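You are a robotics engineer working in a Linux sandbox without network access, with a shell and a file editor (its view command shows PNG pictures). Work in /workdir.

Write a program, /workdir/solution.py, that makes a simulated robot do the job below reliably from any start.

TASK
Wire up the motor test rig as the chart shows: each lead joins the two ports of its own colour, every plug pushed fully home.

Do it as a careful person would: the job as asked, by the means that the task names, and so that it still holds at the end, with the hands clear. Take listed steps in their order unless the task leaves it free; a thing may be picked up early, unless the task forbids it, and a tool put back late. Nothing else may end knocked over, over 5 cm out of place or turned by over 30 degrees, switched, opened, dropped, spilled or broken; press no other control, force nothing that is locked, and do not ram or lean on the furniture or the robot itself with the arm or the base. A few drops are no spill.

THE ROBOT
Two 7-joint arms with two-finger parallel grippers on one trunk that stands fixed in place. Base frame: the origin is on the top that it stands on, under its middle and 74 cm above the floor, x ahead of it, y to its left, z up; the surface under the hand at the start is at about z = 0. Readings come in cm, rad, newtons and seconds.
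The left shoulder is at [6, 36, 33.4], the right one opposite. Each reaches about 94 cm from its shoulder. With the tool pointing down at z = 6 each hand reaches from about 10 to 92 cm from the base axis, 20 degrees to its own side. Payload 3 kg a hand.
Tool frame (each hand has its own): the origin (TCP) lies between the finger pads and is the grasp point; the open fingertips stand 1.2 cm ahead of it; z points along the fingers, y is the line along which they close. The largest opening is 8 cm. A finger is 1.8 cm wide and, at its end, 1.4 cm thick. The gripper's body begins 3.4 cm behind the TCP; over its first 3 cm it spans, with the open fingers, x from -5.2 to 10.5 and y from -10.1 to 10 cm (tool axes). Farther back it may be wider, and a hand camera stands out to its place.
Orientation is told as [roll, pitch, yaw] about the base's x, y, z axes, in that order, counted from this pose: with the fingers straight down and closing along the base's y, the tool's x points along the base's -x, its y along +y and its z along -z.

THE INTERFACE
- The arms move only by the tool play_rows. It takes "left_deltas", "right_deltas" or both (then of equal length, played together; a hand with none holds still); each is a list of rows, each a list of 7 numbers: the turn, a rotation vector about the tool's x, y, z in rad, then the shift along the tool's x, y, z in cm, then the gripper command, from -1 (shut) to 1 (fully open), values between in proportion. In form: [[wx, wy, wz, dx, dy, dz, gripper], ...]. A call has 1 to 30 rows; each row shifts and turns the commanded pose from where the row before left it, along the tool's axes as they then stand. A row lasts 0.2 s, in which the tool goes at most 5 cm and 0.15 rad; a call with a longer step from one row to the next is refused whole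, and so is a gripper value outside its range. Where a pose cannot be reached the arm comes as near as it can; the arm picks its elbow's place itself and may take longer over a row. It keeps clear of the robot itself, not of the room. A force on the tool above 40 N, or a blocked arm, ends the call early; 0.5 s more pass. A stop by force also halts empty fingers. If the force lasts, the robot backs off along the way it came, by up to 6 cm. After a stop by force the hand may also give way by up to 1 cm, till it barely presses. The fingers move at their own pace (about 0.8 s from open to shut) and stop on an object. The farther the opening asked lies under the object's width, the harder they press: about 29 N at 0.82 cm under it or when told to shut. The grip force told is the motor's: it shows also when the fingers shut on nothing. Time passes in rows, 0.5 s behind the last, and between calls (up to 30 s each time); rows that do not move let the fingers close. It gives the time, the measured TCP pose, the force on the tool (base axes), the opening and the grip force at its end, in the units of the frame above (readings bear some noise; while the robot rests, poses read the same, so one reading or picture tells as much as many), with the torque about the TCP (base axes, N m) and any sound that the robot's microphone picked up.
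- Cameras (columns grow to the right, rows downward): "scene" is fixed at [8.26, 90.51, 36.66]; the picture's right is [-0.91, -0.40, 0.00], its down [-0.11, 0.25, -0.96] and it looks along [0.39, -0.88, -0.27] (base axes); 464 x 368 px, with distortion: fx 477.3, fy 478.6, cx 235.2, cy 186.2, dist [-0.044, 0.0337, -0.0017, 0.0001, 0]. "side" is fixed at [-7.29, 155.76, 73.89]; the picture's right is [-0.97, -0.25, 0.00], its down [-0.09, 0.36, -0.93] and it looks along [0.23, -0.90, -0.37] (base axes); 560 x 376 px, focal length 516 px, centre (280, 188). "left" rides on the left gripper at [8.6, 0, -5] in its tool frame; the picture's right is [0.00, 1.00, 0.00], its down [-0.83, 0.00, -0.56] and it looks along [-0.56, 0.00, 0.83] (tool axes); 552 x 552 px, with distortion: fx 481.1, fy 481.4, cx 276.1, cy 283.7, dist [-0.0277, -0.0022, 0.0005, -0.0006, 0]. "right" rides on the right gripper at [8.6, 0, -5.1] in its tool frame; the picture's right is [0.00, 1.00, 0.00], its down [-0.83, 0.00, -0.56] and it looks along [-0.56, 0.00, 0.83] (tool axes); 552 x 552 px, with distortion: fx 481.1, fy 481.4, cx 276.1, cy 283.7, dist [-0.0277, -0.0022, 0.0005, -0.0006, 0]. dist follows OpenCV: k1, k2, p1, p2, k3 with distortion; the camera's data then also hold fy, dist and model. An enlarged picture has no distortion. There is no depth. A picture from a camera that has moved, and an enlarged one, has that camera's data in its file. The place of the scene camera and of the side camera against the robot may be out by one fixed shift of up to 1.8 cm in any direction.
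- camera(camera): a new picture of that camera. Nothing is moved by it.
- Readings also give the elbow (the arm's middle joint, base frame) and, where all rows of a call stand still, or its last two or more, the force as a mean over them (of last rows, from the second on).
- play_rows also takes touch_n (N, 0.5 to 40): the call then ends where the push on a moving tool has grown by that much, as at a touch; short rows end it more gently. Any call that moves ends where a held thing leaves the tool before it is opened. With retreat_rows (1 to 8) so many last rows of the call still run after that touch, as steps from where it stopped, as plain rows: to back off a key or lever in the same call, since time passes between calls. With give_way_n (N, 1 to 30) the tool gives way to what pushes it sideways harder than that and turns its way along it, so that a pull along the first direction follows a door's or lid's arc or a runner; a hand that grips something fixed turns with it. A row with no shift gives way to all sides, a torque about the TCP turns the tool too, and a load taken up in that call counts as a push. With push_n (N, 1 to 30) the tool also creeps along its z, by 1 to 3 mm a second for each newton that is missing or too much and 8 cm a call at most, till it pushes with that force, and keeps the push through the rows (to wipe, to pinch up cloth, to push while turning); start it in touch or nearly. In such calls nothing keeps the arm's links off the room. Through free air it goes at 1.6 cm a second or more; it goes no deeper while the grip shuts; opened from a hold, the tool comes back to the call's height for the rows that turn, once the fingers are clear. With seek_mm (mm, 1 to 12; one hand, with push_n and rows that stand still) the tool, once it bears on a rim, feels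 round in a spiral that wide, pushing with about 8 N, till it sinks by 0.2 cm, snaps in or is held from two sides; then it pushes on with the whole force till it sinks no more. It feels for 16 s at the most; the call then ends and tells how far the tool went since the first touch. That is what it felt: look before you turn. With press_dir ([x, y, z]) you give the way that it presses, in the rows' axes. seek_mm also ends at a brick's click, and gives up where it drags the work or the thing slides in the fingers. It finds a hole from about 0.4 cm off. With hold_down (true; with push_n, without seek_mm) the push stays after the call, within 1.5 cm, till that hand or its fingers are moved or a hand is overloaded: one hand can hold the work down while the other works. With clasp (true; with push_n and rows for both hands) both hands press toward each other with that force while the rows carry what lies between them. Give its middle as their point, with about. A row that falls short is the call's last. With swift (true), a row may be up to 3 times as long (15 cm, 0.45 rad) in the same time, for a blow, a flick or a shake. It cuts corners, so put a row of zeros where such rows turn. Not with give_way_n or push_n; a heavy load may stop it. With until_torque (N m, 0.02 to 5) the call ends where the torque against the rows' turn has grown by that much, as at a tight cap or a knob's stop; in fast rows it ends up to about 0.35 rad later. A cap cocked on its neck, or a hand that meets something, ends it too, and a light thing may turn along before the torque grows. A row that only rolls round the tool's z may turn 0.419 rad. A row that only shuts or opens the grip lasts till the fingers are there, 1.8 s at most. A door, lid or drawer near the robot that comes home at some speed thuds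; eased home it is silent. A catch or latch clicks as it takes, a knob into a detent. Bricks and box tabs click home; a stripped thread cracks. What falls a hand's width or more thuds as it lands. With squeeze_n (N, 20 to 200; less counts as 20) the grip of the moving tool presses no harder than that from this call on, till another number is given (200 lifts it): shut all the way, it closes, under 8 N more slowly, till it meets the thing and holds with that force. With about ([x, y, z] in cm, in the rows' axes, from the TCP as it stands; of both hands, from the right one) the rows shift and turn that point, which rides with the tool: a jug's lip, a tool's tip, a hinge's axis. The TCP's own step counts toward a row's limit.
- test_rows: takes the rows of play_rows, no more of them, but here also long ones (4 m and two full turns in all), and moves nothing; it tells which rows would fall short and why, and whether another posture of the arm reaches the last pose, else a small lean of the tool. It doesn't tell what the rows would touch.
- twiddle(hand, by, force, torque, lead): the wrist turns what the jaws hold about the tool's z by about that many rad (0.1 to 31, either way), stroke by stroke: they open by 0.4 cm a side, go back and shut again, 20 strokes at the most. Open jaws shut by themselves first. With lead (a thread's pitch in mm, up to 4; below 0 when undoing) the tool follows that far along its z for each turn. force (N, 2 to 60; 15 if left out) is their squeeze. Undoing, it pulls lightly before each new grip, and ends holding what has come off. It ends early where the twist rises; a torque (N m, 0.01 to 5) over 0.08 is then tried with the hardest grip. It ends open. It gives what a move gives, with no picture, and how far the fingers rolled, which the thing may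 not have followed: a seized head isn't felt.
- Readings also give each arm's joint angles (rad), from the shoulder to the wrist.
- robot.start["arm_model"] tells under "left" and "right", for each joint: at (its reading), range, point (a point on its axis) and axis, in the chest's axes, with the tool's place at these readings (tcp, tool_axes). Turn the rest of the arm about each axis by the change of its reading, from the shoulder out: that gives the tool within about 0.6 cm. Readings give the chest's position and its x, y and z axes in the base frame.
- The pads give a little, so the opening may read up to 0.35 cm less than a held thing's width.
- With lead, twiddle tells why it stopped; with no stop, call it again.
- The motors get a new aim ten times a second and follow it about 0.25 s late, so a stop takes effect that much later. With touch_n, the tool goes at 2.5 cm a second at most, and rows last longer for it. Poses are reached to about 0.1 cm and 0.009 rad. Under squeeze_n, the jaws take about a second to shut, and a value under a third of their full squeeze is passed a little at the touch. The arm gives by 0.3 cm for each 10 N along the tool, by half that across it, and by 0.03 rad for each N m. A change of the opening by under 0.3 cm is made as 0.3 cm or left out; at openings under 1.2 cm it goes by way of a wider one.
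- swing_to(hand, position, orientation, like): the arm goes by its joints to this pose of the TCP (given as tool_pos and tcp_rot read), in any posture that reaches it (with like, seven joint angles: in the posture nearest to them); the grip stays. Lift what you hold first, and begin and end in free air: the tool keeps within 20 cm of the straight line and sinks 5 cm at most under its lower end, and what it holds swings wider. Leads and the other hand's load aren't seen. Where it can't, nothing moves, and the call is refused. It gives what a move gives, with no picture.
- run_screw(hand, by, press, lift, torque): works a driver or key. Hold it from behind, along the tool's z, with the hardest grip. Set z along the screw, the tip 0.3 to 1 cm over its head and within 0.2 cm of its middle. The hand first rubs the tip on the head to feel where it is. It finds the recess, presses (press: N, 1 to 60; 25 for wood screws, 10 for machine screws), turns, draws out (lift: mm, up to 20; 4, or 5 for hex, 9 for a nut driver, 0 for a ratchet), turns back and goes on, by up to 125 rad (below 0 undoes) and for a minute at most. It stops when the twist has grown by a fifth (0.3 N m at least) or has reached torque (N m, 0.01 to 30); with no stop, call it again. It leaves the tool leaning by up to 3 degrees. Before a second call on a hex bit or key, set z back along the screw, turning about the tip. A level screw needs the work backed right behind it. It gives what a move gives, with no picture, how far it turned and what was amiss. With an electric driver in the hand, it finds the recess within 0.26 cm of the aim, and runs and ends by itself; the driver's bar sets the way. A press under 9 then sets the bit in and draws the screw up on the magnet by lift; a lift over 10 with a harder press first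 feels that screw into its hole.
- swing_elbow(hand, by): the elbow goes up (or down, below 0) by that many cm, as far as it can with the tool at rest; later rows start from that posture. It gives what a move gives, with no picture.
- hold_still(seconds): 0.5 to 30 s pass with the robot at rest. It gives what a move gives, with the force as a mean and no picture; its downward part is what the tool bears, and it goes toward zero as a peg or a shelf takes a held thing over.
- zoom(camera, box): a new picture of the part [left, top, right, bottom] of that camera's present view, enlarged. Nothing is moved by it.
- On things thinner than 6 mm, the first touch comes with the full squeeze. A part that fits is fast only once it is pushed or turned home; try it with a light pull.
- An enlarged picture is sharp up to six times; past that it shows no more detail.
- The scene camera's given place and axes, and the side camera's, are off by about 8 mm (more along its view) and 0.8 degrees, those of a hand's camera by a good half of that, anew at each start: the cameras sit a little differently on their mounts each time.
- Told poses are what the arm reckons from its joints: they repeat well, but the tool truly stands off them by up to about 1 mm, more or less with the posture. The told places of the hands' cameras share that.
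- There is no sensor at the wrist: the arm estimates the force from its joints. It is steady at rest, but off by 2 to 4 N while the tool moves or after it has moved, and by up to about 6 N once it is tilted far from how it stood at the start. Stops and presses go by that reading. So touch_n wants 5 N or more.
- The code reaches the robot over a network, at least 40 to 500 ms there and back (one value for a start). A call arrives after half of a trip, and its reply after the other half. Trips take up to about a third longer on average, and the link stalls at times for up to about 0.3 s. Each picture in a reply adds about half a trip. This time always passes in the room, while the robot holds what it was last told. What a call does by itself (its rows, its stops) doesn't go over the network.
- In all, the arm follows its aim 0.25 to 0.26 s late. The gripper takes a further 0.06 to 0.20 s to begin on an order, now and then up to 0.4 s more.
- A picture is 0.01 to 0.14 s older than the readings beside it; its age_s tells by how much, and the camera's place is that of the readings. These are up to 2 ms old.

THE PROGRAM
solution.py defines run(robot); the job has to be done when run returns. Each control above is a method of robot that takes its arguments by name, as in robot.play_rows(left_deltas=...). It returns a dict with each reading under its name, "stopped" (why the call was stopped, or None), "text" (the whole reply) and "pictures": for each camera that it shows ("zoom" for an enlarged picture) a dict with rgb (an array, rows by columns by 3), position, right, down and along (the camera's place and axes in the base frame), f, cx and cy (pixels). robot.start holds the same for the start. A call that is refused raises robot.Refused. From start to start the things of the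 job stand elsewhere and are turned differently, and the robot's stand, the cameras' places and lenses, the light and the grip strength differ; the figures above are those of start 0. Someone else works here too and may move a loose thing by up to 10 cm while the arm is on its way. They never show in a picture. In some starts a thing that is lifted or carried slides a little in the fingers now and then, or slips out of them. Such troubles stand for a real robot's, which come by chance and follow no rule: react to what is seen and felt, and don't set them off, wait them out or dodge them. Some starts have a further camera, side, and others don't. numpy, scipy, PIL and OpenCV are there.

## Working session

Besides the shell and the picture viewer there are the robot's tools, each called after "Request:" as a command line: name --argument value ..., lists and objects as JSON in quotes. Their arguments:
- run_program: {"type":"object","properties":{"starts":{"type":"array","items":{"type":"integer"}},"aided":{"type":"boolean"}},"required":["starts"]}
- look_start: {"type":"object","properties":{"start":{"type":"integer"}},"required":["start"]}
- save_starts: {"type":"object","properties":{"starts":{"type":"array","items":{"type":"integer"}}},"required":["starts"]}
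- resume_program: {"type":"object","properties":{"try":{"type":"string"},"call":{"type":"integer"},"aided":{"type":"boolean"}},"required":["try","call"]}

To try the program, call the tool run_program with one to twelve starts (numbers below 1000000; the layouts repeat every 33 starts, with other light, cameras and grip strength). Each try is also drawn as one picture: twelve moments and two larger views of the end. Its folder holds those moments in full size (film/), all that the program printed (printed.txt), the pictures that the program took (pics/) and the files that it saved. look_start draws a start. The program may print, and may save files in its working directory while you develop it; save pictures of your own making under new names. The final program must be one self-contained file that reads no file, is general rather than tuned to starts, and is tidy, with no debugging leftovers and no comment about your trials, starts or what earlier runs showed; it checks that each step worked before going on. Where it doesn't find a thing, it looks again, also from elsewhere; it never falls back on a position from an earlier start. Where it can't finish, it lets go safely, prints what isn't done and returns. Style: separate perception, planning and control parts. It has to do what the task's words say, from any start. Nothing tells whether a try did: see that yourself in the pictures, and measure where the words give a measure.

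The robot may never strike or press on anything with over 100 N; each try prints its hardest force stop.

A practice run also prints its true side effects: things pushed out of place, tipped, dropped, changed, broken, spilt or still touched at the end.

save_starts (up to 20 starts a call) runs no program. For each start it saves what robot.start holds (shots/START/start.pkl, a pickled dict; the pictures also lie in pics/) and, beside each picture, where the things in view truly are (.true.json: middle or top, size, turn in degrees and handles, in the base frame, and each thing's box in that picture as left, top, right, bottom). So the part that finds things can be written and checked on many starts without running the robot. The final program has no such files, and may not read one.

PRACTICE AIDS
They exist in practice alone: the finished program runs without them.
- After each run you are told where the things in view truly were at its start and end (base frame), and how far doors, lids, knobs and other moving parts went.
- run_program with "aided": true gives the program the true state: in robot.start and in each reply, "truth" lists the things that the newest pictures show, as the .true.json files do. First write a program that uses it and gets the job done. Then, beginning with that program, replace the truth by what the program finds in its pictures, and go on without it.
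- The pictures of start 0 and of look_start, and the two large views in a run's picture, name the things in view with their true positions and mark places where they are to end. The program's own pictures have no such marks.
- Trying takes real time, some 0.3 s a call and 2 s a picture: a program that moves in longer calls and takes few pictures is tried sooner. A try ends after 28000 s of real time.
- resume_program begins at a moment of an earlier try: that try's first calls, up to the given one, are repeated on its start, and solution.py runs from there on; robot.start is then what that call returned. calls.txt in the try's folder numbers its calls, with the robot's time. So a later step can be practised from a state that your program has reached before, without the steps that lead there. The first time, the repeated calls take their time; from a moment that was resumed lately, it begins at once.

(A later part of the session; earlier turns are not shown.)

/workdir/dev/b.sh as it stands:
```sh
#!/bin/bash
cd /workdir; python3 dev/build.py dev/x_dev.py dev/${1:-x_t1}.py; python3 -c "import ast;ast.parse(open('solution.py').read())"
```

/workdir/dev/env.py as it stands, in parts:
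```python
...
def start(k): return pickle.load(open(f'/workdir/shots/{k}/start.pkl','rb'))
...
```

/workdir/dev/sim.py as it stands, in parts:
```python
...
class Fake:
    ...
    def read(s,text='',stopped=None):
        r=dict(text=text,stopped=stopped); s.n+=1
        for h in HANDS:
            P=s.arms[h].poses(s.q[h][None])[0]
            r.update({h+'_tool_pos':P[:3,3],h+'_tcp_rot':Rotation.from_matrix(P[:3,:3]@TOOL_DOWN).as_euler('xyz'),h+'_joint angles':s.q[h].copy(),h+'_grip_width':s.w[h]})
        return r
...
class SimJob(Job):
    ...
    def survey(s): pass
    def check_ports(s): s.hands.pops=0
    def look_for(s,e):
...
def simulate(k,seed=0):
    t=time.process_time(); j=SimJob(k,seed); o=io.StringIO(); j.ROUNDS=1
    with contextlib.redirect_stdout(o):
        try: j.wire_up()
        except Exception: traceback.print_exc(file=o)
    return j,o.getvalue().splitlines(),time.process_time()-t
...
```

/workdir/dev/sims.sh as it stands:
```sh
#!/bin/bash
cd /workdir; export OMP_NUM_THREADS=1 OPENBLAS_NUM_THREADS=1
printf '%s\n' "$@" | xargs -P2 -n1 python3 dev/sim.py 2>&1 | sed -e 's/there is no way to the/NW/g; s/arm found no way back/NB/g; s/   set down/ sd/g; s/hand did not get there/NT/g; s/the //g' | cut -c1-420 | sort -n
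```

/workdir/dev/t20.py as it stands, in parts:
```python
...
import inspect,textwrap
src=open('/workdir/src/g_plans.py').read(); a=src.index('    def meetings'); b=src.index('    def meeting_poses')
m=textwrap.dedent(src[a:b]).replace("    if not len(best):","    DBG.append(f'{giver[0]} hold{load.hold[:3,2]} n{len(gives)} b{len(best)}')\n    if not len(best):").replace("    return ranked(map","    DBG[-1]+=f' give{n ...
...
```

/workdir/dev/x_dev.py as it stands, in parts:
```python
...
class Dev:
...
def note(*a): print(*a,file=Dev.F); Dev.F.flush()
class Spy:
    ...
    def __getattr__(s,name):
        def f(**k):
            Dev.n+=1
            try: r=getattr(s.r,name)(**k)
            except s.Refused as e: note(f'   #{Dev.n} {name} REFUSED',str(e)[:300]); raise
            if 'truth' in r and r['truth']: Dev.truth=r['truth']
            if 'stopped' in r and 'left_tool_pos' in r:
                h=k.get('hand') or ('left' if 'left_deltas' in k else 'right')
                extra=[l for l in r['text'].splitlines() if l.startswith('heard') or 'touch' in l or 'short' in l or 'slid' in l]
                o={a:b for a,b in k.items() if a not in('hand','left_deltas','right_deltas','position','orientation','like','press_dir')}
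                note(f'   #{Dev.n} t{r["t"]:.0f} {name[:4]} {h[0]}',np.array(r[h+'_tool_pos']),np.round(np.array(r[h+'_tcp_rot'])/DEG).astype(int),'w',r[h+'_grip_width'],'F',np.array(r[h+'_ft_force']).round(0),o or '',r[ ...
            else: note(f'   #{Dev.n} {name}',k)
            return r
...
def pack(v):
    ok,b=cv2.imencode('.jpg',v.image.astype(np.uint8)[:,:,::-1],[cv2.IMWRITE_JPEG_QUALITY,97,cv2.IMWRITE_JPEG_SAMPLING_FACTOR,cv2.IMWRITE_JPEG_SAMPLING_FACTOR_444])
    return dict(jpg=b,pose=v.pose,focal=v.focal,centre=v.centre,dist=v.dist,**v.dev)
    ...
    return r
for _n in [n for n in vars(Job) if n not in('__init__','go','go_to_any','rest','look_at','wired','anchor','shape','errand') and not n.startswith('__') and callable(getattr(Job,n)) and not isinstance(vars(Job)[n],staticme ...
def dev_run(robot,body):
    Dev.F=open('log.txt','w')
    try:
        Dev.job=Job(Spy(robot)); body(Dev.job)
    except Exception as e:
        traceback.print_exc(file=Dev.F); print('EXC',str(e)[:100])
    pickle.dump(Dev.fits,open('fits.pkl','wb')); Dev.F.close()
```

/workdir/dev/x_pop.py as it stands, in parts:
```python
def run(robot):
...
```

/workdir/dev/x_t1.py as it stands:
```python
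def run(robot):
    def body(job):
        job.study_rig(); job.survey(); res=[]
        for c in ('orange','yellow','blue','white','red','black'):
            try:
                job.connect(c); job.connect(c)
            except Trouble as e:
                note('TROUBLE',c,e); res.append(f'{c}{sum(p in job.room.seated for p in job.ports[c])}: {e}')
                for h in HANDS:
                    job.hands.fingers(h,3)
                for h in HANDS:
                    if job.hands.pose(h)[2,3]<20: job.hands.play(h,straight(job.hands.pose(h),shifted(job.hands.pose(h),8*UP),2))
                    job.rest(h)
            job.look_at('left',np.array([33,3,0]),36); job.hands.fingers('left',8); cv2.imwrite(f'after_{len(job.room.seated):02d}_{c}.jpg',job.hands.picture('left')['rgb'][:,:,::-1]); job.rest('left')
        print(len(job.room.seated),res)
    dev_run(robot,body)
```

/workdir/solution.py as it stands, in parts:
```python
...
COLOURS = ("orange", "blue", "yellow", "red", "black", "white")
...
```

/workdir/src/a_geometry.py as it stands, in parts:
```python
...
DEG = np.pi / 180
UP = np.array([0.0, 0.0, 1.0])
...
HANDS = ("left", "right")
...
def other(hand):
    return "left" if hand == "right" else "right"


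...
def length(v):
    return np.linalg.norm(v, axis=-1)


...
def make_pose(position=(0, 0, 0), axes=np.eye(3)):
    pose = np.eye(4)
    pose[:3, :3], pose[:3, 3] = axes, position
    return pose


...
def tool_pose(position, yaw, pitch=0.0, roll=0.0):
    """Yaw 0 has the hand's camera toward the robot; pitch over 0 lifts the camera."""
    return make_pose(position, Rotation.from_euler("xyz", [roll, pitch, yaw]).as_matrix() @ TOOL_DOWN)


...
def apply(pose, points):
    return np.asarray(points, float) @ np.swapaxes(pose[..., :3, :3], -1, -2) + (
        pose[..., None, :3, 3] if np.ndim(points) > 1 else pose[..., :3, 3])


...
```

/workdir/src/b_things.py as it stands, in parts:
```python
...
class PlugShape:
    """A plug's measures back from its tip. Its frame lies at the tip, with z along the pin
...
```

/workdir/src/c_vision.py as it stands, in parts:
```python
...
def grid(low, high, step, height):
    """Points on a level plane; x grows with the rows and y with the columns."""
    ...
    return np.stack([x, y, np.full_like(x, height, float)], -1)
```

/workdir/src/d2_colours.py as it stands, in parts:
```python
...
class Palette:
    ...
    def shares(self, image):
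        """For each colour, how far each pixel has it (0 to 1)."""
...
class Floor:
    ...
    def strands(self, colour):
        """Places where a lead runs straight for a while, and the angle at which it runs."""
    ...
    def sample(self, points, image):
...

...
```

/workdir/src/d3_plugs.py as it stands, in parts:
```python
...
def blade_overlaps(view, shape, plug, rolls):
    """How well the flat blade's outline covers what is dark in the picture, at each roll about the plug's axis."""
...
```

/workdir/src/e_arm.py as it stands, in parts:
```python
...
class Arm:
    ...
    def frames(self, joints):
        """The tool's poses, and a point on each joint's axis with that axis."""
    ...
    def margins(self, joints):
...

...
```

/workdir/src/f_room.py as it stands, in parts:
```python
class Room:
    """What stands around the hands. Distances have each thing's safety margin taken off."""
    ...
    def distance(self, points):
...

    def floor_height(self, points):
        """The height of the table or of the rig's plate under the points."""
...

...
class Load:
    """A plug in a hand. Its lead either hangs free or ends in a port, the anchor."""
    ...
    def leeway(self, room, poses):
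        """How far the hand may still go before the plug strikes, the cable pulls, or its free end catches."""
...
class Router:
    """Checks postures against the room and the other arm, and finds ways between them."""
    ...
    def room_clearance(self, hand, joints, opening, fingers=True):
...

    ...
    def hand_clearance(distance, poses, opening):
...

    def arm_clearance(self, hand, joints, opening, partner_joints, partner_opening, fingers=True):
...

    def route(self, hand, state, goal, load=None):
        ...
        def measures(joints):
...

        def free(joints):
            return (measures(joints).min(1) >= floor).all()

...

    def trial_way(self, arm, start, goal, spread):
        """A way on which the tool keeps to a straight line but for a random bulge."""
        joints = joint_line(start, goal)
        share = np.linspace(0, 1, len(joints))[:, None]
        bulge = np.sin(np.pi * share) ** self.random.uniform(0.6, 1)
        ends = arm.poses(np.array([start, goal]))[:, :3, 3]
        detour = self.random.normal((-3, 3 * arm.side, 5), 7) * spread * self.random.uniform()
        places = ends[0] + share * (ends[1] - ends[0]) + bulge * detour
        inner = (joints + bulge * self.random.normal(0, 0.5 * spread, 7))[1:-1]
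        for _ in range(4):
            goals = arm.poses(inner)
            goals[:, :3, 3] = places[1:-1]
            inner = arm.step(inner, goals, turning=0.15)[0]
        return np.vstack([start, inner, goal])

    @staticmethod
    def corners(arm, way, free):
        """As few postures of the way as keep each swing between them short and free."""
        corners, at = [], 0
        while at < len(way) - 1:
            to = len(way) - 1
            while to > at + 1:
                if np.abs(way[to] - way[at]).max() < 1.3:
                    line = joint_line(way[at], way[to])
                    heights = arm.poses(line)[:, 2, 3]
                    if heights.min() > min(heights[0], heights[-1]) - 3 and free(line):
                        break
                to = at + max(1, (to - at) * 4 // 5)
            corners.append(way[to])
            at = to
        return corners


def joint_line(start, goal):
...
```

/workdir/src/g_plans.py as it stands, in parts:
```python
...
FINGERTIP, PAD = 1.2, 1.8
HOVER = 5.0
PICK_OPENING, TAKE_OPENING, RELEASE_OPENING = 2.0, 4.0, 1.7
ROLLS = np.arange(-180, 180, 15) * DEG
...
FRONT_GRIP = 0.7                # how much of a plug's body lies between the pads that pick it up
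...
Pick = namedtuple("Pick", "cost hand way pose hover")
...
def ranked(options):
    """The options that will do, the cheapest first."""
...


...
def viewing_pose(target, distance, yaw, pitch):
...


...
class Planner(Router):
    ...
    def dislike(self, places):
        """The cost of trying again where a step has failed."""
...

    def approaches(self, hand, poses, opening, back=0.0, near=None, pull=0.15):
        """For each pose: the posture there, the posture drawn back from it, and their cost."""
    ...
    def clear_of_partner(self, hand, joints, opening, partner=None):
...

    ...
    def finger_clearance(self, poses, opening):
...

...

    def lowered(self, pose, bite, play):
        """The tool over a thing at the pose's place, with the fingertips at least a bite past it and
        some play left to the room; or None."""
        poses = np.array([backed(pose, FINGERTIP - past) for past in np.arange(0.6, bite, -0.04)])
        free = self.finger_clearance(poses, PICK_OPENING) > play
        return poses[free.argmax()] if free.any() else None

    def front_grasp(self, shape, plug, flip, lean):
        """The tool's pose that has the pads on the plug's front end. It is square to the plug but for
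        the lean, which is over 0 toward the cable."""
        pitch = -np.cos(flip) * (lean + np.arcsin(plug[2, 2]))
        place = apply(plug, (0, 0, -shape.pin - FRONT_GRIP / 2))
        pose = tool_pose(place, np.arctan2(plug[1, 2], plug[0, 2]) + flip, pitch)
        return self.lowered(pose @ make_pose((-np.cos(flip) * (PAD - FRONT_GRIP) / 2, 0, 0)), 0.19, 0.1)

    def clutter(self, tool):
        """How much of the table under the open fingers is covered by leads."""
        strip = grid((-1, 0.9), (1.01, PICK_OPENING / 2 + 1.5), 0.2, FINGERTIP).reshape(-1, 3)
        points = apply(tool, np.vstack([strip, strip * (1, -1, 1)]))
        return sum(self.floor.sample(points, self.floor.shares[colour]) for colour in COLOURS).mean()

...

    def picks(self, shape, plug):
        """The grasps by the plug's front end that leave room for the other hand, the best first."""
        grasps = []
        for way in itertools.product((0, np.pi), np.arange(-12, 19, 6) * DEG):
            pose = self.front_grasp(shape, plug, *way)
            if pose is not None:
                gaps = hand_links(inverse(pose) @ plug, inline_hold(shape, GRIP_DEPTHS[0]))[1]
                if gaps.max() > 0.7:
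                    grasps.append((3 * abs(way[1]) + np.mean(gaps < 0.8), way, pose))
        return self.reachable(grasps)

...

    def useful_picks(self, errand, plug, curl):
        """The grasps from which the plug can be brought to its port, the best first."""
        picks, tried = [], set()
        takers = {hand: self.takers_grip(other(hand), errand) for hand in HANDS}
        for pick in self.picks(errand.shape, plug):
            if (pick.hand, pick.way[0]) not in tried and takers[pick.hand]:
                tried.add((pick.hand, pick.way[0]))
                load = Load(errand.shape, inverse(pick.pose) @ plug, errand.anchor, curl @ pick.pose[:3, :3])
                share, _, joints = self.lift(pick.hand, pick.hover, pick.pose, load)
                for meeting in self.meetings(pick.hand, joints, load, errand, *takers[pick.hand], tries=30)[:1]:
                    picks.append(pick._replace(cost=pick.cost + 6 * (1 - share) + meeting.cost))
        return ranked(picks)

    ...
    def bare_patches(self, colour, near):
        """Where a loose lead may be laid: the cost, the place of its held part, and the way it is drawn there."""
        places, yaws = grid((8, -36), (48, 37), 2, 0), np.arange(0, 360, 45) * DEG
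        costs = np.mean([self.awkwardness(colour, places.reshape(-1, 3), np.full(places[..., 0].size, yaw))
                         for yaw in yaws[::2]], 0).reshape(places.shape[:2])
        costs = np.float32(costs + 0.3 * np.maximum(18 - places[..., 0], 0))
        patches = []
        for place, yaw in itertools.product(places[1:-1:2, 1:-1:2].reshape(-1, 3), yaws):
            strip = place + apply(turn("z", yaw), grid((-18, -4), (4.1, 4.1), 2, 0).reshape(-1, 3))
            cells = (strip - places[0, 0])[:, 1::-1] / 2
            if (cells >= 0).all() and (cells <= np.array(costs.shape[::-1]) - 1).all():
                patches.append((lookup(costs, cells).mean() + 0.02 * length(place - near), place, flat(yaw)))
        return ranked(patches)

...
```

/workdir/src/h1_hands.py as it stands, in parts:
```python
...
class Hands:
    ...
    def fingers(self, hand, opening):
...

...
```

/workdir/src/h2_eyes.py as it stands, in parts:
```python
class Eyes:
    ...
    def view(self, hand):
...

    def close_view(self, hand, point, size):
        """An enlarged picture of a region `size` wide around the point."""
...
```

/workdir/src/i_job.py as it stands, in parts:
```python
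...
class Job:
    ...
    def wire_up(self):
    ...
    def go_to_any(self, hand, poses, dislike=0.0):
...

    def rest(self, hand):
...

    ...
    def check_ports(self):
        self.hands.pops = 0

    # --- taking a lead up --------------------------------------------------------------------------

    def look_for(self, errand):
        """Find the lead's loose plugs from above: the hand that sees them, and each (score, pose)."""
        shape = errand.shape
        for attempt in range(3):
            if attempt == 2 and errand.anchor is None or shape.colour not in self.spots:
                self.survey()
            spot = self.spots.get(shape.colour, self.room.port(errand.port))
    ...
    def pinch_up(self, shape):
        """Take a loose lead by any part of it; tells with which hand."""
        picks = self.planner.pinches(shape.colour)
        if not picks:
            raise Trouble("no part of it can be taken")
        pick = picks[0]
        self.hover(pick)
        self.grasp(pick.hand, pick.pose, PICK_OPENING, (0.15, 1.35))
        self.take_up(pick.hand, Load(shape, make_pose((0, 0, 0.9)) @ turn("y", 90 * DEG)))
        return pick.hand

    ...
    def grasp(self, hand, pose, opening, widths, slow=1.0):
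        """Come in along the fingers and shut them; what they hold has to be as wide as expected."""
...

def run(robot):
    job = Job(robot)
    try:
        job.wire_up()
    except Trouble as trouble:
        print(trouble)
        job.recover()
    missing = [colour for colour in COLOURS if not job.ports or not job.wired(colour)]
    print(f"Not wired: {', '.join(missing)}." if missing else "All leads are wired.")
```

```bash
cd /workdir && cat > dev/t22.py <<'EOF'
exec(open('/workdir/dev/sim.py').read())
import copy
_r=Router.route; FAILS=[]
def route(s,hand,state,goal,load=None):
    w=_r(s,hand,state,goal,load)
    if w is None: FAILS.append((K,hand,copy.deepcopy(state),goal,load and dict(vars(load),shape=load.shape.colour),copy.deepcopy(dict(vars(s.room))),[f.name for f in traceback.extract_stack()[-5:-1]]))
    return w
Router.route=route
for K in map(int,sys.argv[2:]): simulate(K)
pickle.dump(FAILS,open(f'dev/routes{sys.argv[1]}.pkl','wb'))
EOF
export OMP_NUM_THREADS=1 OPENBLAS_NUM_THREADS=1; (python3 dev/t22.py 0 2 4 8 14 &) ; python3 dev/t22.py 1 3 5 9 12 13; sleep 3
cat > dev/t23.py <<'EOF'
exec(open('/workdir/dev/env.py').read())
for f in sorted(glob.glob('dev/routes*.pkl')):
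  seen=set()
  for k,hand,state,goal,load,rv,where in pickle.load(open(f,'rb')):
    key=(k,hand,where[-2],tuple(np.round(state[hand][0],1)),tuple(np.round(goal,0)))
    if key in seen: continue
    seen.add(key)
    room=Room(); room.__dict__.update(rv); R=Router(start(k),room); A=R.arms[hand]
    L=load and Load(PlugShape(load['shape']),load['hold'],load['anchor'])
    q=joint_line(state[hand][0],goal); P,pts,_=A.frames(q); op=state[hand][1]; pj,po=state[other(hand)]
    M=np.array([R.room_clearance(hand,q,op)-1.5,R.arm_clearance(hand,q,op,pj[None],po)-2.5,10*(A.margins(q).min(1)-.12),pts[:,3,1]*A.side-12,R.hand_clearance(room.loop_distance,P,op),*(L.leeway(room,P) if L else ())])
    floor=np.minimum(np.minimum(M[:,0],M[:,-1])-.15,0); bad=np.flatnonzero(M.min(1)<floor)
    t=time.time(); ok=R.route(hand,state,goal,L) is not None
    if not ok or '-v' in sys.argv: print(k,hand[0],where[-2],P[0,:3,3].round(),P[-1,:3,3].round(),'dq',(goal-state[hand][0]).round(1),[(int(i),M[i,0].round(1).item(),M[i].min().round(1).item(),M[i,-1].round(1).item()) for i in bad],ok,round(time.time()-t,1))
EOF
python3 dev/t23.py | cut -c1-230 | head -50
```

```text
2 r rest [22. -5. 13.] [ 37. -37.  44.] dq [-0.9 -0.7 -0.1 -0.3  2.1  1.3 -0.6] [(1, -0.2, -4.2, 33.2)] False 0.7
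2 r hand_over [ 21. -11.  10.] [ 22. -12.  10.] dq [-0.1  0.  -0.7  0.1 -1.4  1.6  0.2] [(0, 5.9, -2.9, 0.4)] False 0.7
2 r rest [23. -3. 16.] [ 37. -37.  44.] dq [-1.7 -0.7  0.4 -0.1 -2.6  1.6  0.7] [(0, 7.5, -1.6, 3.7), (1, 0.8, -3.4, 36.0)] False 0.8
2 r rest [21. -7. 23.] [ 37. -37.  44.] dq [-1.7 -0.4  0.4 -0.2 -2.6  1.8  0.7] [(0, 3.4, -4.0, 3.7)] False 0.8
4 r rest [18.  2. 14.] [ 37. -37.  44.] dq [-0.9 -0.8 -0.2 -0.2  2.2  1.3 -1.1] [(1, 0.9, -3.3, 35.4)] False 0.8
4 r lay_down [38. 27. 28.] [ 8. 13. 23.] dq [-1.   0.1  1.5  0.5 -1.8 -0.  -4.3] [(7, 3.0, -5.2, -0.8), (8, -0.5, -2.3, 9.8)] False 1.2
4 r lay_down [38. 27. 28.] [ 8. 17. 23.] dq [-0.2 -0.3  0.6  0.4 -0.8  0.1 -4.3] [(0, 11.0, -2.9, 0.1), (8, -0.5, -1.1, 11.2)] False 1.2
4 r hover [ 37. -37.  44.] [17. 10.  6.] dq [ 1.5  1.1 -0.2  0.  -0.9 -1.3  3.1] [(4, 40.9, -1.8, -0.1)] False 1.0
4 r hover [ 37. -37.  44.] [16.  9.  6.] dq [ 0.9  1.2  0.4 -0.  -1.8 -1.   0.8] [(4, 40.9, -2.4, 0.3)] False 0.8
8 l rest [25. -2. 15.] [37. 37. 44.] dq [-1.1 -0.8 -0.1 -0.3  2.3  0.8  1.7] [(1, 0.7, -6.2, 29.4)] False 0.9
8 l rest [19.  2. 20.] [37. 37. 44.] dq [-1.2 -0.4 -0.2 -0.5  2.1  0.8  1.8] [(1, 4.8, -4.4, 29.4)] False 0.8
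8 r hover [ 32. -16.  25.] [ 26. -18.   7.] dq [ 0.6  0.4 -0.   0.3  1.8 -1.5 -2.2] [(4, 15.1, -1.2, 6.3)] False 0.8
14 r lay_down [41. 27. 27.] [ 9. 10. 23.] dq [-0.7 -0.3  0.9  0.4  2.5  0.4 -2.3] [(7, 2.4, -2.9, -0.9), (8, -0.5, -6.4, 8.4)] False 1.2
3 l set_down [53. 31. 26.] [ 26. -26.  27.] dq [-0.5  0.7  1.8 -0.7 -0.2  0.2 -3.5] [(7, 0.5, -2.5, 1.0), (8, 7.8, -11.7, 12.4)] False 1.2
3 l hand_over [37. 37. 44.] [29. 21. 13.] dq [ 0.2  1.1 -0.   0.   0.6  0.1  1.4] [(1, 20.5, -2.0, 0.0)] False 0.7
3 l hand_over [37. 37. 44.] [32. 20. 14.] dq [ 0.2  1.1 -0.  -0.   0.7  0.1  1.4] [(1, 22.6, -2.2, 0.0)] False 0.7
3 r rest [20.  8. 18.] [ 37. -37.  44.] dq [-1.  -0.8 -0.3 -0.1  2.4  1.1 -1.6] [(1, -0.3, -4.6, 41.2)] False 0.9
3 r rest [16.  3. 23.] [ 37. -37.  44.] dq [-0.9 -0.4 -0.4 -0.3  2.2  1.3 -1.5] [(1, 4.8, -0.0, 41.2)] False 0.9
5 l hover [23.  8. 25.] [15.  9.  6.] dq [ 0.5  0.4 -0.2  0.3 -2.1 -1.1 -1.2] [(4, 14.1, -2.1, 3.4)] False 0.9
9 r hand_over [ 37. -37.  44.] [27. -6. 16.] dq [ 0.8  1.1 -0.1 -0.3  0.5  0.2  1.5] [(1, 24.6, -1.4, 0.1)] False 0.7
9 r hand_over [ 37. -37.  44.] [27. -3. 14.] dq [ 0.6  1.1 -0.  -0.1  0.9  0.   1.4] [(1, 29.5, -1.5, 0.1)] False 0.7
9 l hand_over [31. 25.  9.] [34. 31. 26.] dq [-0.8 -0.6  0.5  0.   2.9  1.8  0.2] [(0, 5.7, -4.1, 4.0), (5, 5.9, -2.3, 14.2)] False 1.2
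9 l hand_over [31. 25.  9.] [29. 29. 26.] dq [-0.7 -0.8  0.6  0.2  2.8  1.7  0.5] [(0, 5.7, -0.6, 2.8), (8, 7.9, -0.5, 5.2)] False 1.2
9 l hand_over [31. 25.  9.] [37. 29. 25.] dq [-0.5 -0.3  0.4 -0.2  2.8  1.9 -0.2] [(0, 5.7, -4.9, 2.3), (5, 5.9, -1.9, 13.8)] False 1.2
9 l hand_over [31. 25.  9.] [35. 28. 27.] dq [-0.6 -0.5  0.5 -0.1  2.7  1.9 -0.2] [(0, 5.7, -2.2, 3.6), (8, 7.9, -0.5, 6.8)] False 1.1
9 l hand_over [31. 25.  9.] [38. 29. 24.] dq [-0.7 -0.7  0.6  0.1  3.   1.5  0.3] [(0, 5.7, -3.6, 4.0), (8, 7.9, -0.8, 5.8)] False 1.2
9 l hand_over [31. 25.  9.] [40. 30. 27.] dq [-0.7 -0.6  0.5  0.   3.   1.5 -0.6] [(0, 5.7, -3.2, 0.4), (8, 7.9, -0.6, 8.0)] False 1.2
9 l set_down [31. 25.  9.] [ 26. -26.  27.] dq [-0.1  0.3  1.4 -0.9  2.1  1.5  0.5] [(4, 8.5, -0.0, 20.9), (7, -17.1, -17.5, 1.4), (8, 7.9, -6.0, 12.2)] False 1.0
9 l set_down [31. 25.  9.] [ 29. -25.  27.] dq [ 0.4  0.2  0.7 -0.9  2.4  1.4  2.3] [(8, 7.9, -7.0, 12.2)] False 1.1
9 l set_down [31. 25.  9.] [ 19. -15.  27.] dq [-0.3 -0.2  1.5 -0.4  2.5  1.3 -0.7] [(8, 7.9, -4.7, 6.4)] False 1.1
9 l set_down [31. 25.  9.] [ 38. -22.  27.] dq [-0.1  0.2  1.1 -1.   2.2  1.5  3.4] [(0, 5.7, -1.4, 11.6), (5, 5.9, -1.5, 20.5), (7, -17.1, -17.4, 1.4), (8, 7.9, -9.2, 6.3)] False 1.2
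12 l hover [19.  7. 25.] [15.  9.  6.] dq [ 0.5  0.5 -0.5  0.1 -2.6 -1.7 -1.8] [(0, 9.8, -0.6, 2.4)] False 0.9
12 l hover [19.  7. 25.] [11. 11.  6.] dq [ 0.9  0.3 -0.3  0.3  2.  -1.4  0.5] [(0, 9.8, -1.7, 0.3)] False 0.7
12 r lay_down [42. 26. 26.] [ 8. 13. 23.] dq [-0.6 -0.3  0.9  0.4  2.7  0.8 -2.1] [(7, 1.9, -2.2, -0.9), (8, -1.1, -6.3, 10.1)] False 1.0
13 l hover [13.  8. 25.] [14. 11.  6.] dq [-0.1  0.6  0.5  0.2  1.8 -1.6  0.8] [(0, 4.1, -1.5, 0.8)] False 0.7
13 l hover [13.  8. 25.] [10. 11.  6.] dq [-0.4  0.5  0.4  0.2 -2.8 -1.4 -1.3] [(0, 4.1, -4.4, 0.4)] False 0.9
13 r lay_down [40. 28. 28.] [ 9. 17. 23.] dq [-0.1 -0.3  0.5  0.5 -0.8  0.  -4.3] [(0, 5.8, -3.0, -0.1), (8, 0.5, -0.6, 11.1)] False 1.1
```

```bash
cd /workdir && python3 - <<'EOF'
p='src/f_room.py'; s=open(p).read()
a=s.index('        def free(joints):'); b=s.index('    def trial_way')
s=s[:a]+'''        def faults(joints, spare=0.0):
            return length(np.maximum(floor[:, None] + spare - measures(joints), 0).T)

        ways = [joint_line(start, goal)]
        while faults(ways[-1][::4]).any() or faults(ways[-1]).any():
            if len(ways) == 40:
                ways.sort(key=lambda way: faults(way[::3]).sum())
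                eased = (way for trial in ways[:4] if (way := self.eased(trial, faults)) is not None)
                return next((self.corners(arm, way, faults) for way in eased), None)
            ways.append(self.trial_way(arm, start, goal, min(len(ways) / 20, 1.0)))
        return self.corners(arm, ways[-1], faults)

    @staticmethod
    def eased(way, faults):
        """The way bent, step by step, till it has no faults; or None."""
        share = np.linspace(0, 1, len(way))
        spare = np.tile(np.sin(np.pi * share) ** 0.5 * 0.6, 8)
        for round_ in range(30):
            probes = way + 0.01 * np.eye(8, 7, -1)[:, None]
            levels = faults(probes.reshape(-1, 7), spare).reshape(8, -1)
            slopes = (levels[1:] - levels[0]).T / 0.01
            moves = -slopes * (levels[0] / ((slopes ** 2).sum(1) + 9))[:, None]
            blend = np.exp(-((share[:, None] - share) / (0.1 + 0.1 * (round_ % 2))) ** 2) * (levels[0] + 0.01)
            moves = blend @ moves / blend.sum(1, keepdims=True) * np.minimum(8 * share * (1 - share), 1)[:, None]
            way = way + moves / max(1, np.abs(moves).max() / 0.15)
            way[1:-1] = (way[:-2] + 6 * way[1:-1] + way[2:]) / 8
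            if not faults(way).any():
                return way
        return None

'''+s[b:]
s=s.replace("def corners(arm, way, free):","def corners(arm, way, faults):").replace("- 3 and free(line):","- 3 and not faults(line).any():")
s=s.replace("np.sin(np.pi * share) ** 0.5 * 0.6","1.2 * np.sqrt(share * (1 - share))")
open(p,'w').write(s)
EOF
export OMP_NUM_THREADS=1 OPENBLAS_NUM_THREADS=1; time python3 dev/t23.py | cut -c1-230 | head -50
```

```text
real	1m6.750s
user	1m3.859s
sys	0m2.728s
```

```bash
cd /workdir && python3 - <<'EOF'
p='src/f_room.py'; s=open(p).read()
s=s.replace('''            if not faults(way).any():
                return way
''','''            run = np.r_[0, np.cumsum(length(np.diff(way, axis=0)))]
            way = np.column_stack([np.interp(share * run[-1], run, joint) for joint in way.T])
            if not faults(way).any():
                return way
''')
open(p,'w').write(s)
s=open('dev/t23.py').read()
s=s.replace("ok=R.route(hand,state,goal,L) is not None","w=R.route(hand,state,goal,L); ok=w is not None; print(len(w or []),round(time.time()-t,1),end=' | ')")
open('dev/t23.py','w').write(s)
EOF
export OMP_NUM_THREADS=1 OPENBLAS_NUM_THREADS=1; python3 dev/t23.py | cut -c1-830 | head -20; dev/sims.sh 15 16 17 18 19 20 21 22 23 24 25 26 27 28 29 30 31 32 6
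```

```text
8 2.3 | 3 0.4 | 6 2.0 | 3 3.2 | 3 0.1 | 3 0.8 | 5 2.0 | 5 1.6 | 6 2.9 | 2 0.9 | 6 1.1 | 5 0.7 | 3 0.7 | 4 1.1 | 5 6.5 | 4 2.6 | 6 1.6 | 3 2.9 | 3 1.2 | 3 1.9 | 2 0.7 | 2 0.5 | 3 0.7 | 4 0.7 | 3 0.8 | 3 1.0 | 4 1.0 | 3 1.0 | 3 1.0 | 3 1.0 | 3 1.0 | 2 0.8 | 3 0.1 | 3 1.0 | 4 1.0 | 4 0.9 | 2 0.5 | 2 0.1 | 5 0.9 | 3 0.6 | 4 1.5 | 3 0.6 | 8 9.4 | 5 1.2 | 
6 12 55s or190 ye190 bl210 wh260 wh250 bl50 re60 | orange: NG / sd orange [ 23. -23.] / yellow: NW port / sd yellow [ 34. -19.] / white: NG / sd white [ 23. -23.] / white: NG
15 12 38s or190 ye250 bl250 wh170 wh160 bl80 re170 | white: NG / red: NG / sd red [ 37. -26.]
16 12 35s or180 ye230 bl200 wh220 bl80 re180 | blue: NG / sd blue [ 27. -23.]
17 12 37s or180 ye240 bl230 wh210 bl90 re190 | 
18 12 35s or190 ye240 bl240 bl230 wh210 bl90 re180 | blue: NG
19 12 41s or190 ye230 bl210 wh170 bl80 re190 | blue: NG / sd blue [ 27. -23.]
20 12 37s or160 ye260 bl260 wh230 wh140 bl70 re180 re180 | white: NG / red: NG
21 12 32s or190 ye250 bl260 bl250 wh170 bl90 bl80 re190 | blue: NG / black: NG
22 12 34s or190 ye240 bl240 wh170 bl80 re170 | 
23 10 29s or190 ye240 wh170 bl90 re200 | blue: NG / blue: no part of it can be taken / blue: NG / blue: no part of it can be taken / blue: NG / blue: no part of it can be taken
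24 12 29s or190 ye230 bl240 wh210 bl70 re190 | 
25 12 35s or180 ye250 bl250 wh150 bl180 re180 | 
26 12 37s or180 ye230 bl210 wh170 bl90 re170 re150 | blue: NG / sd blue [ 27. -23.] / red: NG
27 12 49s or200 ye220 bl210 wh210 wh220 bl90 re180 | white: NG / white: right NB / right NT (out of reach) / sd white [20. -6.]
28 12 36s or190 ye240 bl260 wh210 bl90 re170 | red: NG / sd red [ 37. -26.]
29 12 37s or190 ye270 bl270 wh170 wh150 bl90 re80 | blue: NG / sd blue [ 57. -23.] / white: NG / red: NG / sd red [36. 22.]
30 12 35s or190 ye230 bl210 wh210 bl80 re180 | 
31 12 33s or190 ye230 bl230 wh170 bl100 bl190 bl190 re70 | black: NG / black: NG
32 12 34s or190 ye240 bl240 wh220 bl90 re180 | red: NG / sd red [ 37. -26.]
```

```bash
cd /workdir && python3 - <<'EOF'
def sub(path,a,b):
    s=open(path).read(); assert a in s,(path,a); open(path,'w').write(s.replace(a,b,1))
p='src/g_plans.py'
sub(p,"PICK_OPENING, TAKE_OPENING, RELEASE_OPENING = 2.0, 4.0, 1.7","PICK_OPENING, PINCH_OPENING, TAKE_OPENING, RELEASE_OPENING = 2.0, 3.2, 4.0, 1.7")
sub(p,"def lowered(self, pose, bite, play):","def lowered(self, pose, opening, bite, play):")
sub(p,"free = self.finger_clearance(poses, PICK_OPENING) > play","free = self.finger_clearance(poses, opening) > play")
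sub(p,'''        return self.lowered(pose @ make_pose((-np.cos(flip) * (PAD - FRONT_GRIP) / 2, 0, 0)), 0.19, 0.1)''','''        return self.lowered(pose @ make_pose((-np.cos(flip) * (PAD - FRONT_GRIP) / 2, 0, 0)), PICK_OPENING, 0.19, 0.1)''')
s=open(p).read()
a=s.index('    def clutter'); b=s.index('    def picks')
s=s[:a]+'''    def clutter(self, tool, opening):
        """How much of the table under the open fingers is covered by leads."""
        strip = grid((-1, opening / 2 - 0.1), (1.01, opening / 2 + 1.5), 0.2, FINGERTIP).reshape(-1, 3)
        points = apply(tool, np.vstack([strip, strip * (1, -1, 1)]))
        return sum(self.floor.sample(points, self.floor.shares[colour]) for colour in COLOURS).mean()

    def reachable(self, grasps, opening):
        """Picks from (cost, way, pose) of grasps, the best first."""
        grasps = ranked((cost + 30 * self.clutter(pose, opening) + self.dislike(pose[:3, 3]), way, pose)
                        for cost, way, pose in grasps if self.hand_clearance(self.room.distance, pose, opening) > 0)[:60]
        picks = []
        for hand in HANDS if grasps else ():
            joints, hover, strain = self.approaches(hand, np.array([pose for *_, pose in grasps]), opening, HOVER)
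            strain[~self.clear_of_partner(hand, joints, opening)] = np.inf
            picks += [Pick(cost + more, hand, way, pose, posture)
                      for (cost, way, pose), posture, more in zip(grasps, hover, strain)]
        return ranked(picks)

'''+s[b:]
a=s.index('        return self.reachable(grasps)'); b=s.index('    def useful_picks')
s=s[:a]+'''        return self.reachable(grasps, PICK_OPENING)

    def pinches(self, colour):
        """The grasps anywhere on a lead, the best first. Jaws that come in askew turn it as they shut."""
        grasps = []
        for place, yaw in self.floor.strands(colour):
            place = place + self.room.floor_height(place) * UP
            for flip, skew in itertools.product((0, np.pi), np.arange(-45, 46, 15) * DEG):
                pose = self.lowered(tool_pose(place, yaw + flip + skew), PINCH_OPENING, 0.1, 0.02)
                if pose is not None:
                    grasps.append((2 * abs(skew) + 0.2 * max(8 - self.room.distance(place + 9 * UP), 0), None, pose))
        return self.reachable(grasps, PINCH_OPENING)

'''+s[b:]
s=s.replace("0.02 * length(place - near)","0.06 * length(place - near)")
open(p,'w').write(s)
p='src/i_job.py'
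sub(p,"self.grasp(pick.hand, pick.pose, PICK_OPENING, (0.15, 1.35))","self.grasp(pick.hand, pick.pose, PINCH_OPENING, (0.15, 1.6))")
sub(p,'''        self.hands.pops = 0

    # --- taking''','''        self.hands.pops = 0
        self.rest("right")
        for yaw in (-50, -100, 0):
            if self.go_to_any("left", [viewing_pose(apply(self.room.rig, (-3.5, 4, 3)), 29, yaw * DEG, 0)]):
                self.hands.fingers("left", 8)
                self.port_views = getattr(self, "port_views", []) + [self.eyes.view("left")] + [
                    self.eyes.close_view("left", apply(self.room.rig, place), 14) for place in ((0, -2, 3), (-4, 9, 3))]
        self.rest("left")

    # --- taking''')
s=open('dev/x_dev.py').read()
s=s.replace("'wired','anchor','shape','errand')","'wired','errand','grasp','hover','take_up','let_go','ROUNDS','ATTEMPTS')")
s=s.replace("    pickle.dump(Dev.fits","    pickle.dump((Dev.job.rigs,[pack(v) for v in getattr(Dev.job,'port_views',[])],dict(Dev.job.room.seated)),open('ports.pkl','wb'))\n    pickle.dump(Dev.fits")
s=s.replace("""if l.startswith('heard') or 'touch' in l or 'short' in l or 'slid' in l]""","""if l.startswith('heard') or 'short' in l or 'slid' in l]""").replace("r['stopped'] or '',","(r['stopped'] or '').split('; the commanded')[0].split('hand): ')[-1],")
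s+='''
_print=print; Dev.msgs=[]
def print(*a,**k):
    if 'file' in k: return _print(*a,**k)
    m=' '.join(map(str,a)); note('TROUBLE',m); Dev.msgs.append(f'#{Dev.n} '+m.replace(' lead:',':').replace('the ','').split('; commanded')[0][:70])
_br=with_blade_roll
def with_blade_roll(view,shape,plug,least):
    if shape.keyed:
        r=np.arange(-90,90,3); o=blade_overlaps(view,shape,plug,r*DEG); note('   blade',r[o.argmax()],o.max().round(2),least)
    return _br(view,shape,plug,least)
'''
open('dev/x_dev.py','w').write(s)
open('dev/x_t1.py','w').write('''def run(robot):
    def body(job):
        job.ROUNDS=1; job.ATTEMPTS=4; job.wire_up()
    dev_run(robot,body)
    _print(len(Dev.job.room.seated),'cpu',round(time.process_time()),' / '.join(Dev.msgs)[:900])
''')
EOF
sed -i 's/    def check_ports(s): s.hands.pops=0/    def check_ports(s): s.hands.pops=0/' dev/sim.py; dev/sims.sh 23 13; dev/b.sh
```

```text
13 12 39s or190 ye260 bl260 wh170 bl90 re190 | 
23 12 37s or190 ye240 bl240 wh170 bl90 re80 | blue: NG / sd blue [ 33. -22.]
```

Request:
run_program --starts '[0,1,2,3]' --aided true

```text
start 0: the program ran to its end; ended at 1166 s after 687 calls; force stops 0; side effects: none; picture: runs/036_start0/film.png
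truly, at the start (base frame, cm): red lead middle [49.9, 33.1, 0.3]; red plug middle [45.2, 26.7, 0.6], turned 162.0 degrees; red plug middle [49.3, 25.2, 0.6], turned 162.0 degrees; black lead middle [37.0, 29.1, 0.3]; black plug middle [32.7, 22.3, 0.6], turned 165.0 degrees; black plug middle [37.0, 21.1, 0.6], turned 166.0 degrees; blue lead middle [42.1, -22.8, 0.3]; yellow lead middle [35.1, -25.2, 0.3]; yellow plug middle [30.8, -18.5, 0.6], turned -162.0 degrees; yellow plug middle [35.0, -17.2, 0.6], turned -162.0 degrees; orange lead middle [27.0, -19.9, 0.3]; orange plug middle [20.6, -15.2, 0.6], turned -140.0 degrees; orange plug middle [24.0, -12.4, 0.6], turned -140.0 degrees; white lead middle [23.7, 34.5, 0.3]; white plug middle [21.5, 27.1, 0.6], turned -129.0 degrees; white plug middle [25.9, 27.1, 0.6], turned -163.0 degrees
truly, at the end (base frame, cm): red lead middle [33.9, 11.4, 9.4]; red plug middle [36.2, 6.9, 3.7], turned -30.0 degrees; red plug middle [29.2, 13.1, 4.0], turned 120.0 degrees; black lead middle [27.6, 20.9, 4.4]; black plug middle [18.4, 19.5, 0.7], turned -58.0 degrees; black plug middle [29.2, 15.5, 4.0], turned 105.0 degrees; blue lead middle [35.5, -1.6, 5.1]; blue plug middle [40.5, -5.6, 3.7], turned -59.0 degrees; blue plug middle [26.8, -6.5, 1.3], turned 154.0 degrees; yellow lead middle [31.3, -0.9, 3.4]; yellow plug middle [37.7, -5.6, 3.7], turned -41.0 degrees; yellow plug middle [27.5, -2.7, 1.3], turned -137.0 degrees; orange lead middle [37.6, -2.0, 5.1]; orange plug middle [34.9, -5.6, 3.7], turned -93.0 degrees; orange plug middle [34.9, 0.3, 3.7], turned 90.0 degrees; white lead middle [47.0, 39.6, 1.9]
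7 cpu 93 #167 yellow: there is no room for fingers / #182 yellow: there is no room for fingers / #198 yellow: there is no room for fingers / #252 yellow: plug did not snap in / #311 blue: there is no room for fingers / #331 blue: there is no room for fingers / #346 blue: there is no room for fingers / #364 blue: there is no room for fingers / #416 white: plug did not snap in / #440 white: grasp missed / #451 white: no plug can be taken where it lies / #458 white: grasp missed / #521 black: right arm would not swing (it found no way there; nothing moved / #535 black: there is no room for fingers / #556 black: right arm would not swing (it found no way there; nothing moved / #572 black: grasp missed / #626 red: there is no room for fingers

start 1: the program ran to its end; ended at 1245 s after 721 calls; force stops 0; side effects: none; picture: runs/036_start1/film.png
truly, at the start (base frame, cm): red lead middle [42.9, 31.4, 0.3]; red plug middle [40.0, 24.0, 0.6], turned 177.0 degrees; red plug middle [44.4, 23.6, 0.6], turned 177.0 degrees; black lead middle [33.9, 35.1, 0.3]; black plug middle [31.3, 27.6, 0.6], turned 178.0 degrees; black plug middle [35.7, 27.4, 0.6], turned 179.0 degrees; blue lead middle [46.0, -26.4, 0.3]; blue plug middle [40.6, -20.5, 0.6], turned -151.0 degrees; blue plug middle [44.6, -18.6, 0.6], turned -152.0 degrees; yellow lead middle [34.2, -24.7, 0.3]; yellow plug middle [31.9, -17.0, 0.6], turned -178.0 degrees; yellow plug middle [36.3, -17.0, 0.6], turned -178.0 degrees; orange lead middle [13.0, -16.0, 0.3]; orange plug middle [14.7, -8.3, 0.6], turned 153.0 degrees; orange plug middle [18.6, -10.4, 0.6], turned 153.0 degrees; white lead middle [10.3, 18.0, 0.3]
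truly, at the end (base frame, cm): red lead middle [32.6, 12.4, 9.9]; red plug middle [29.2, 13.1, 4.2], turned 164.0 degrees; red plug middle [36.2, 6.9, 3.7], turned 121.0 degrees; black lead middle [35.8, 12.5, 8.5]; black plug middle [39.8, 6.9, 3.7], turned -46.0 degrees; black plug middle [29.2, 15.5, 4.0], turned 111.0 degrees; blue lead middle [38.7, -26.1, 0.9]; blue plug middle [30.0, -20.1, 0.6], turned 70.0 degrees; blue plug middle [34.1, -32.0, 0.9], turned 76.0 degrees; yellow lead middle [37.4, -4.7, 9.6]; yellow plug middle [37.7, 0.3, 3.7], turned 154.0 degrees; yellow plug middle [37.7, -5.6, 3.7], turned 60.0 degrees; orange lead middle [34.9, -0.8, 5.6]; orange plug middle [34.9, 0.3, 4.0], turned 1.0 degrees; orange plug middle [34.9, -5.6, 3.7], turned 91.0 degrees; white lead middle [27.1, 10.7, 4.3]
9 cpu 85 #60 orange: left hand did not get there (stopped in row 7 (left hand): hel / #166 yellow: there is no way to port / #217 yellow: plug did not snap in / #311 blue: no plug can be taken where it lies / #339 blue: right hand did not get there (stopped in row 17 (right hand): he / #368 blue: there is no way to port / #387 blue: there is no room for fingers / #438 white: plug did not snap in / #505 white: left arm would not swing (it found no way there; nothing moved) / #525 white: left arm would not swing (it found no way there; nothing moved) / #544 white: left arm would not swing (it found no way there; nothing moved)

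start 2: the program ran to its end; ended at 1592 s after 819 calls; force stops 0; side effects: none; picture: runs/036_start2/film.png
truly, at the start (base frame, cm): red lead middle [49.3, 29.7, 0.3]; red plug middle [44.3, 23.5, 0.6], turned 159.0 degrees; red plug middle [48.4, 21.8, 0.6], turned 159.0 degrees; black lead middle [32.0, 28.4, 0.3]; black plug middle [32.6, 20.4, 0.6], turned -158.0 degrees; black plug middle [36.7, 21.9, 0.6], turned -158.0 degrees; blue lead middle [40.9, -22.2, 0.3]; blue plug middle [43.7, -14.7, 0.6], turned 177.0 degrees; yellow lead middle [31.9, -27.1, 0.3]; yellow plug middle [32.7, -19.2, 0.6], turned 160.0 degrees; yellow plug middle [36.8, -20.8, 0.6], turned 160.0 degrees; orange lead middle [8.2, -18.5, 0.3]; orange plug middle [11.0, -11.1, 0.6], turned 145.0 degrees; orange plug middle [14.5, -13.7, 0.6], turned 145.0 degrees; white lead middle [24.3, 33.9, 0.3]; white plug middle [20.3, 27.3, 0.6], turned -144.0 degrees
truly, at the end (base frame, cm): red lead middle [29.6, 8.8, 3.7]; red plug middle [29.2, 13.1, 4.0], turned -119.0 degrees; red plug middle [23.3, 12.0, 0.7], turned 19.0 degrees; black lead middle [33.7, 9.8, 4.8]; black plug middle [39.8, 6.9, 3.7], turned 131.0 degrees; black plug middle [29.2, 15.5, 4.0], turned -4.0 degrees; blue lead middle [43.7, -2.3, 6.4]; blue plug middle [40.5, 0.3, 3.7], turned 178.0 degrees; blue plug middle [40.5, -5.6, 3.7], turned 179.0 degrees; yellow lead middle [28.9, -15.1, 0.9]; yellow plug middle [20.2, -14.3, 0.6], turned -57.0 degrees; yellow plug middle [30.8, -22.4, 0.6], turned 45.0 degrees; orange lead middle [28.2, -1.0, 2.5]; orange plug middle [23.5, -3.9, 0.7], turned -128.0 degrees; orange plug middle [34.9, -5.6, 3.7], turned 95.0 degrees;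 white lead middle [28.4, -2.0, 3.8]
8 cpu 92 #132 orange: plug did not snap in / #145 orange: no plug can be taken where it lies / #151 orange: left hand did not get there (out of reach) / #152 left hand did not get there (out of reach) / #156 orange: no plug can be taken where it lies / #184 yellow: there is no way to port / #199 yellow: there is no room for fingers / #228 yellow: there is no way to port / #281 yellow: no plug can be taken where it lies / #309 blue: there is no way to port / #462 white: plug did not snap in / #515 white: right hand did not get there (out of reach) / #577 white: left hand did not get there (out of reach) / #578 left hand did not get there (out of reach) / #583 white: no plug can be taken where it lies / #715 red: there is no room for fingers / #767 red: plug did not snap in / #779 red: no plug can be taken where it lies / #801 red: no plug can be taken where it lies

start 3: the program ran to its end; ended at 1648 s after 814 calls; force stops 0; side effects: none; picture: runs/036_start3/film.png
truly, at the start (base frame, cm): red lead middle [41.1, 31.3, 0.3]; red plug middle [39.1, 23.6, 0.6], turned -176.0 degrees; red plug middle [43.5, 23.8, 0.6], turned -176.0 degrees; black lead middle [33.2, 30.3, 0.3]; black plug middle [31.4, 22.5, 0.6], turned -175.0 degrees; black plug middle [35.8, 22.8, 0.6], turned -174.0 degrees; blue lead middle [41.5, -28.4, 0.3]; blue plug middle [39.9, -20.6, 0.6], turned 178.0 degrees; blue plug middle [44.3, -20.9, 0.6], turned 177.0 degrees; yellow lead middle [33.5, -26.2, 0.3]; yellow plug middle [31.2, -18.6, 0.6], turned -177.0 degrees; yellow plug middle [35.6, -18.5, 0.6], turned -177.0 degrees; orange lead middle [20.8, -21.4, 0.3]; orange plug middle [21.1, -13.4, 0.6], turned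 163.0 degrees; orange plug middle [25.3, -14.8, 0.6], turned 163.0 degrees; white lead middle [25.7, 34.6, 0.3]
truly, at the end (base frame, cm): red lead middle [10.2, 17.2, 0.4]; red plug middle [18.3, 20.1, 0.6], turned -21.0 degrees; red plug middle [13.9, 16.8, 1.0], turned 70.0 degrees; black lead middle [34.9, 16.9, 5.1]; black plug middle [34.0, 25.7, 0.7], turned -147.0 degrees; black plug middle [29.2, 15.5, 4.0], turned 15.0 degrees; blue lead middle [38.4, -27.1, 0.4]; blue plug middle [41.7, -20.0, 0.7], turned 71.0 degrees; blue plug middle [43.7, -21.8, 0.6], turned 151.0 degrees; yellow lead middle [35.3, -7.6, 6.5]; yellow plug middle [33.8, -11.6, 1.1], turned 61.0 degrees; yellow plug middle [37.7, -5.6, 3.7], turned 31.0 degrees; orange lead middle [37.6, -3.7, 5.0]; orange plug middle [34.9, -5.6, 3.7], turned -103.0 degrees; orange plug middle [34.9, 0.3, 3.7], turned 76.0 degrees; white lead middle [24.7, 8.1, 3.3]
5 cpu 91 #179 yellow: plug did not snap in / #281 yellow: plug did not snap in / #297 yellow: no plug can be taken where it lies / #322 yellow: no plug can be taken where it lies / #351 blue: there is no way to port / #371 blue: left hand did not get there (out of reach) / #372 left hand did not get there (out of reach) / #386 blue: left hand did not get there (out of reach) / #387 left hand did not get there (out of reach) / #401 blue: left hand did not get there (out of reach) / #402 left hand did not get there (out of reach) / #439 white: left hand did not get there (out of reach) / #539 white: plug did not snap in / #554 white: no plug can be taken where it lies / #579 white: no plug can be taken where it lies / #631 black: there is no room for fingers / #646 black: there is no room for fingers / #661 black: there is no room for fingers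 / #676 black: there is no room for fingers / #684 red: n
```

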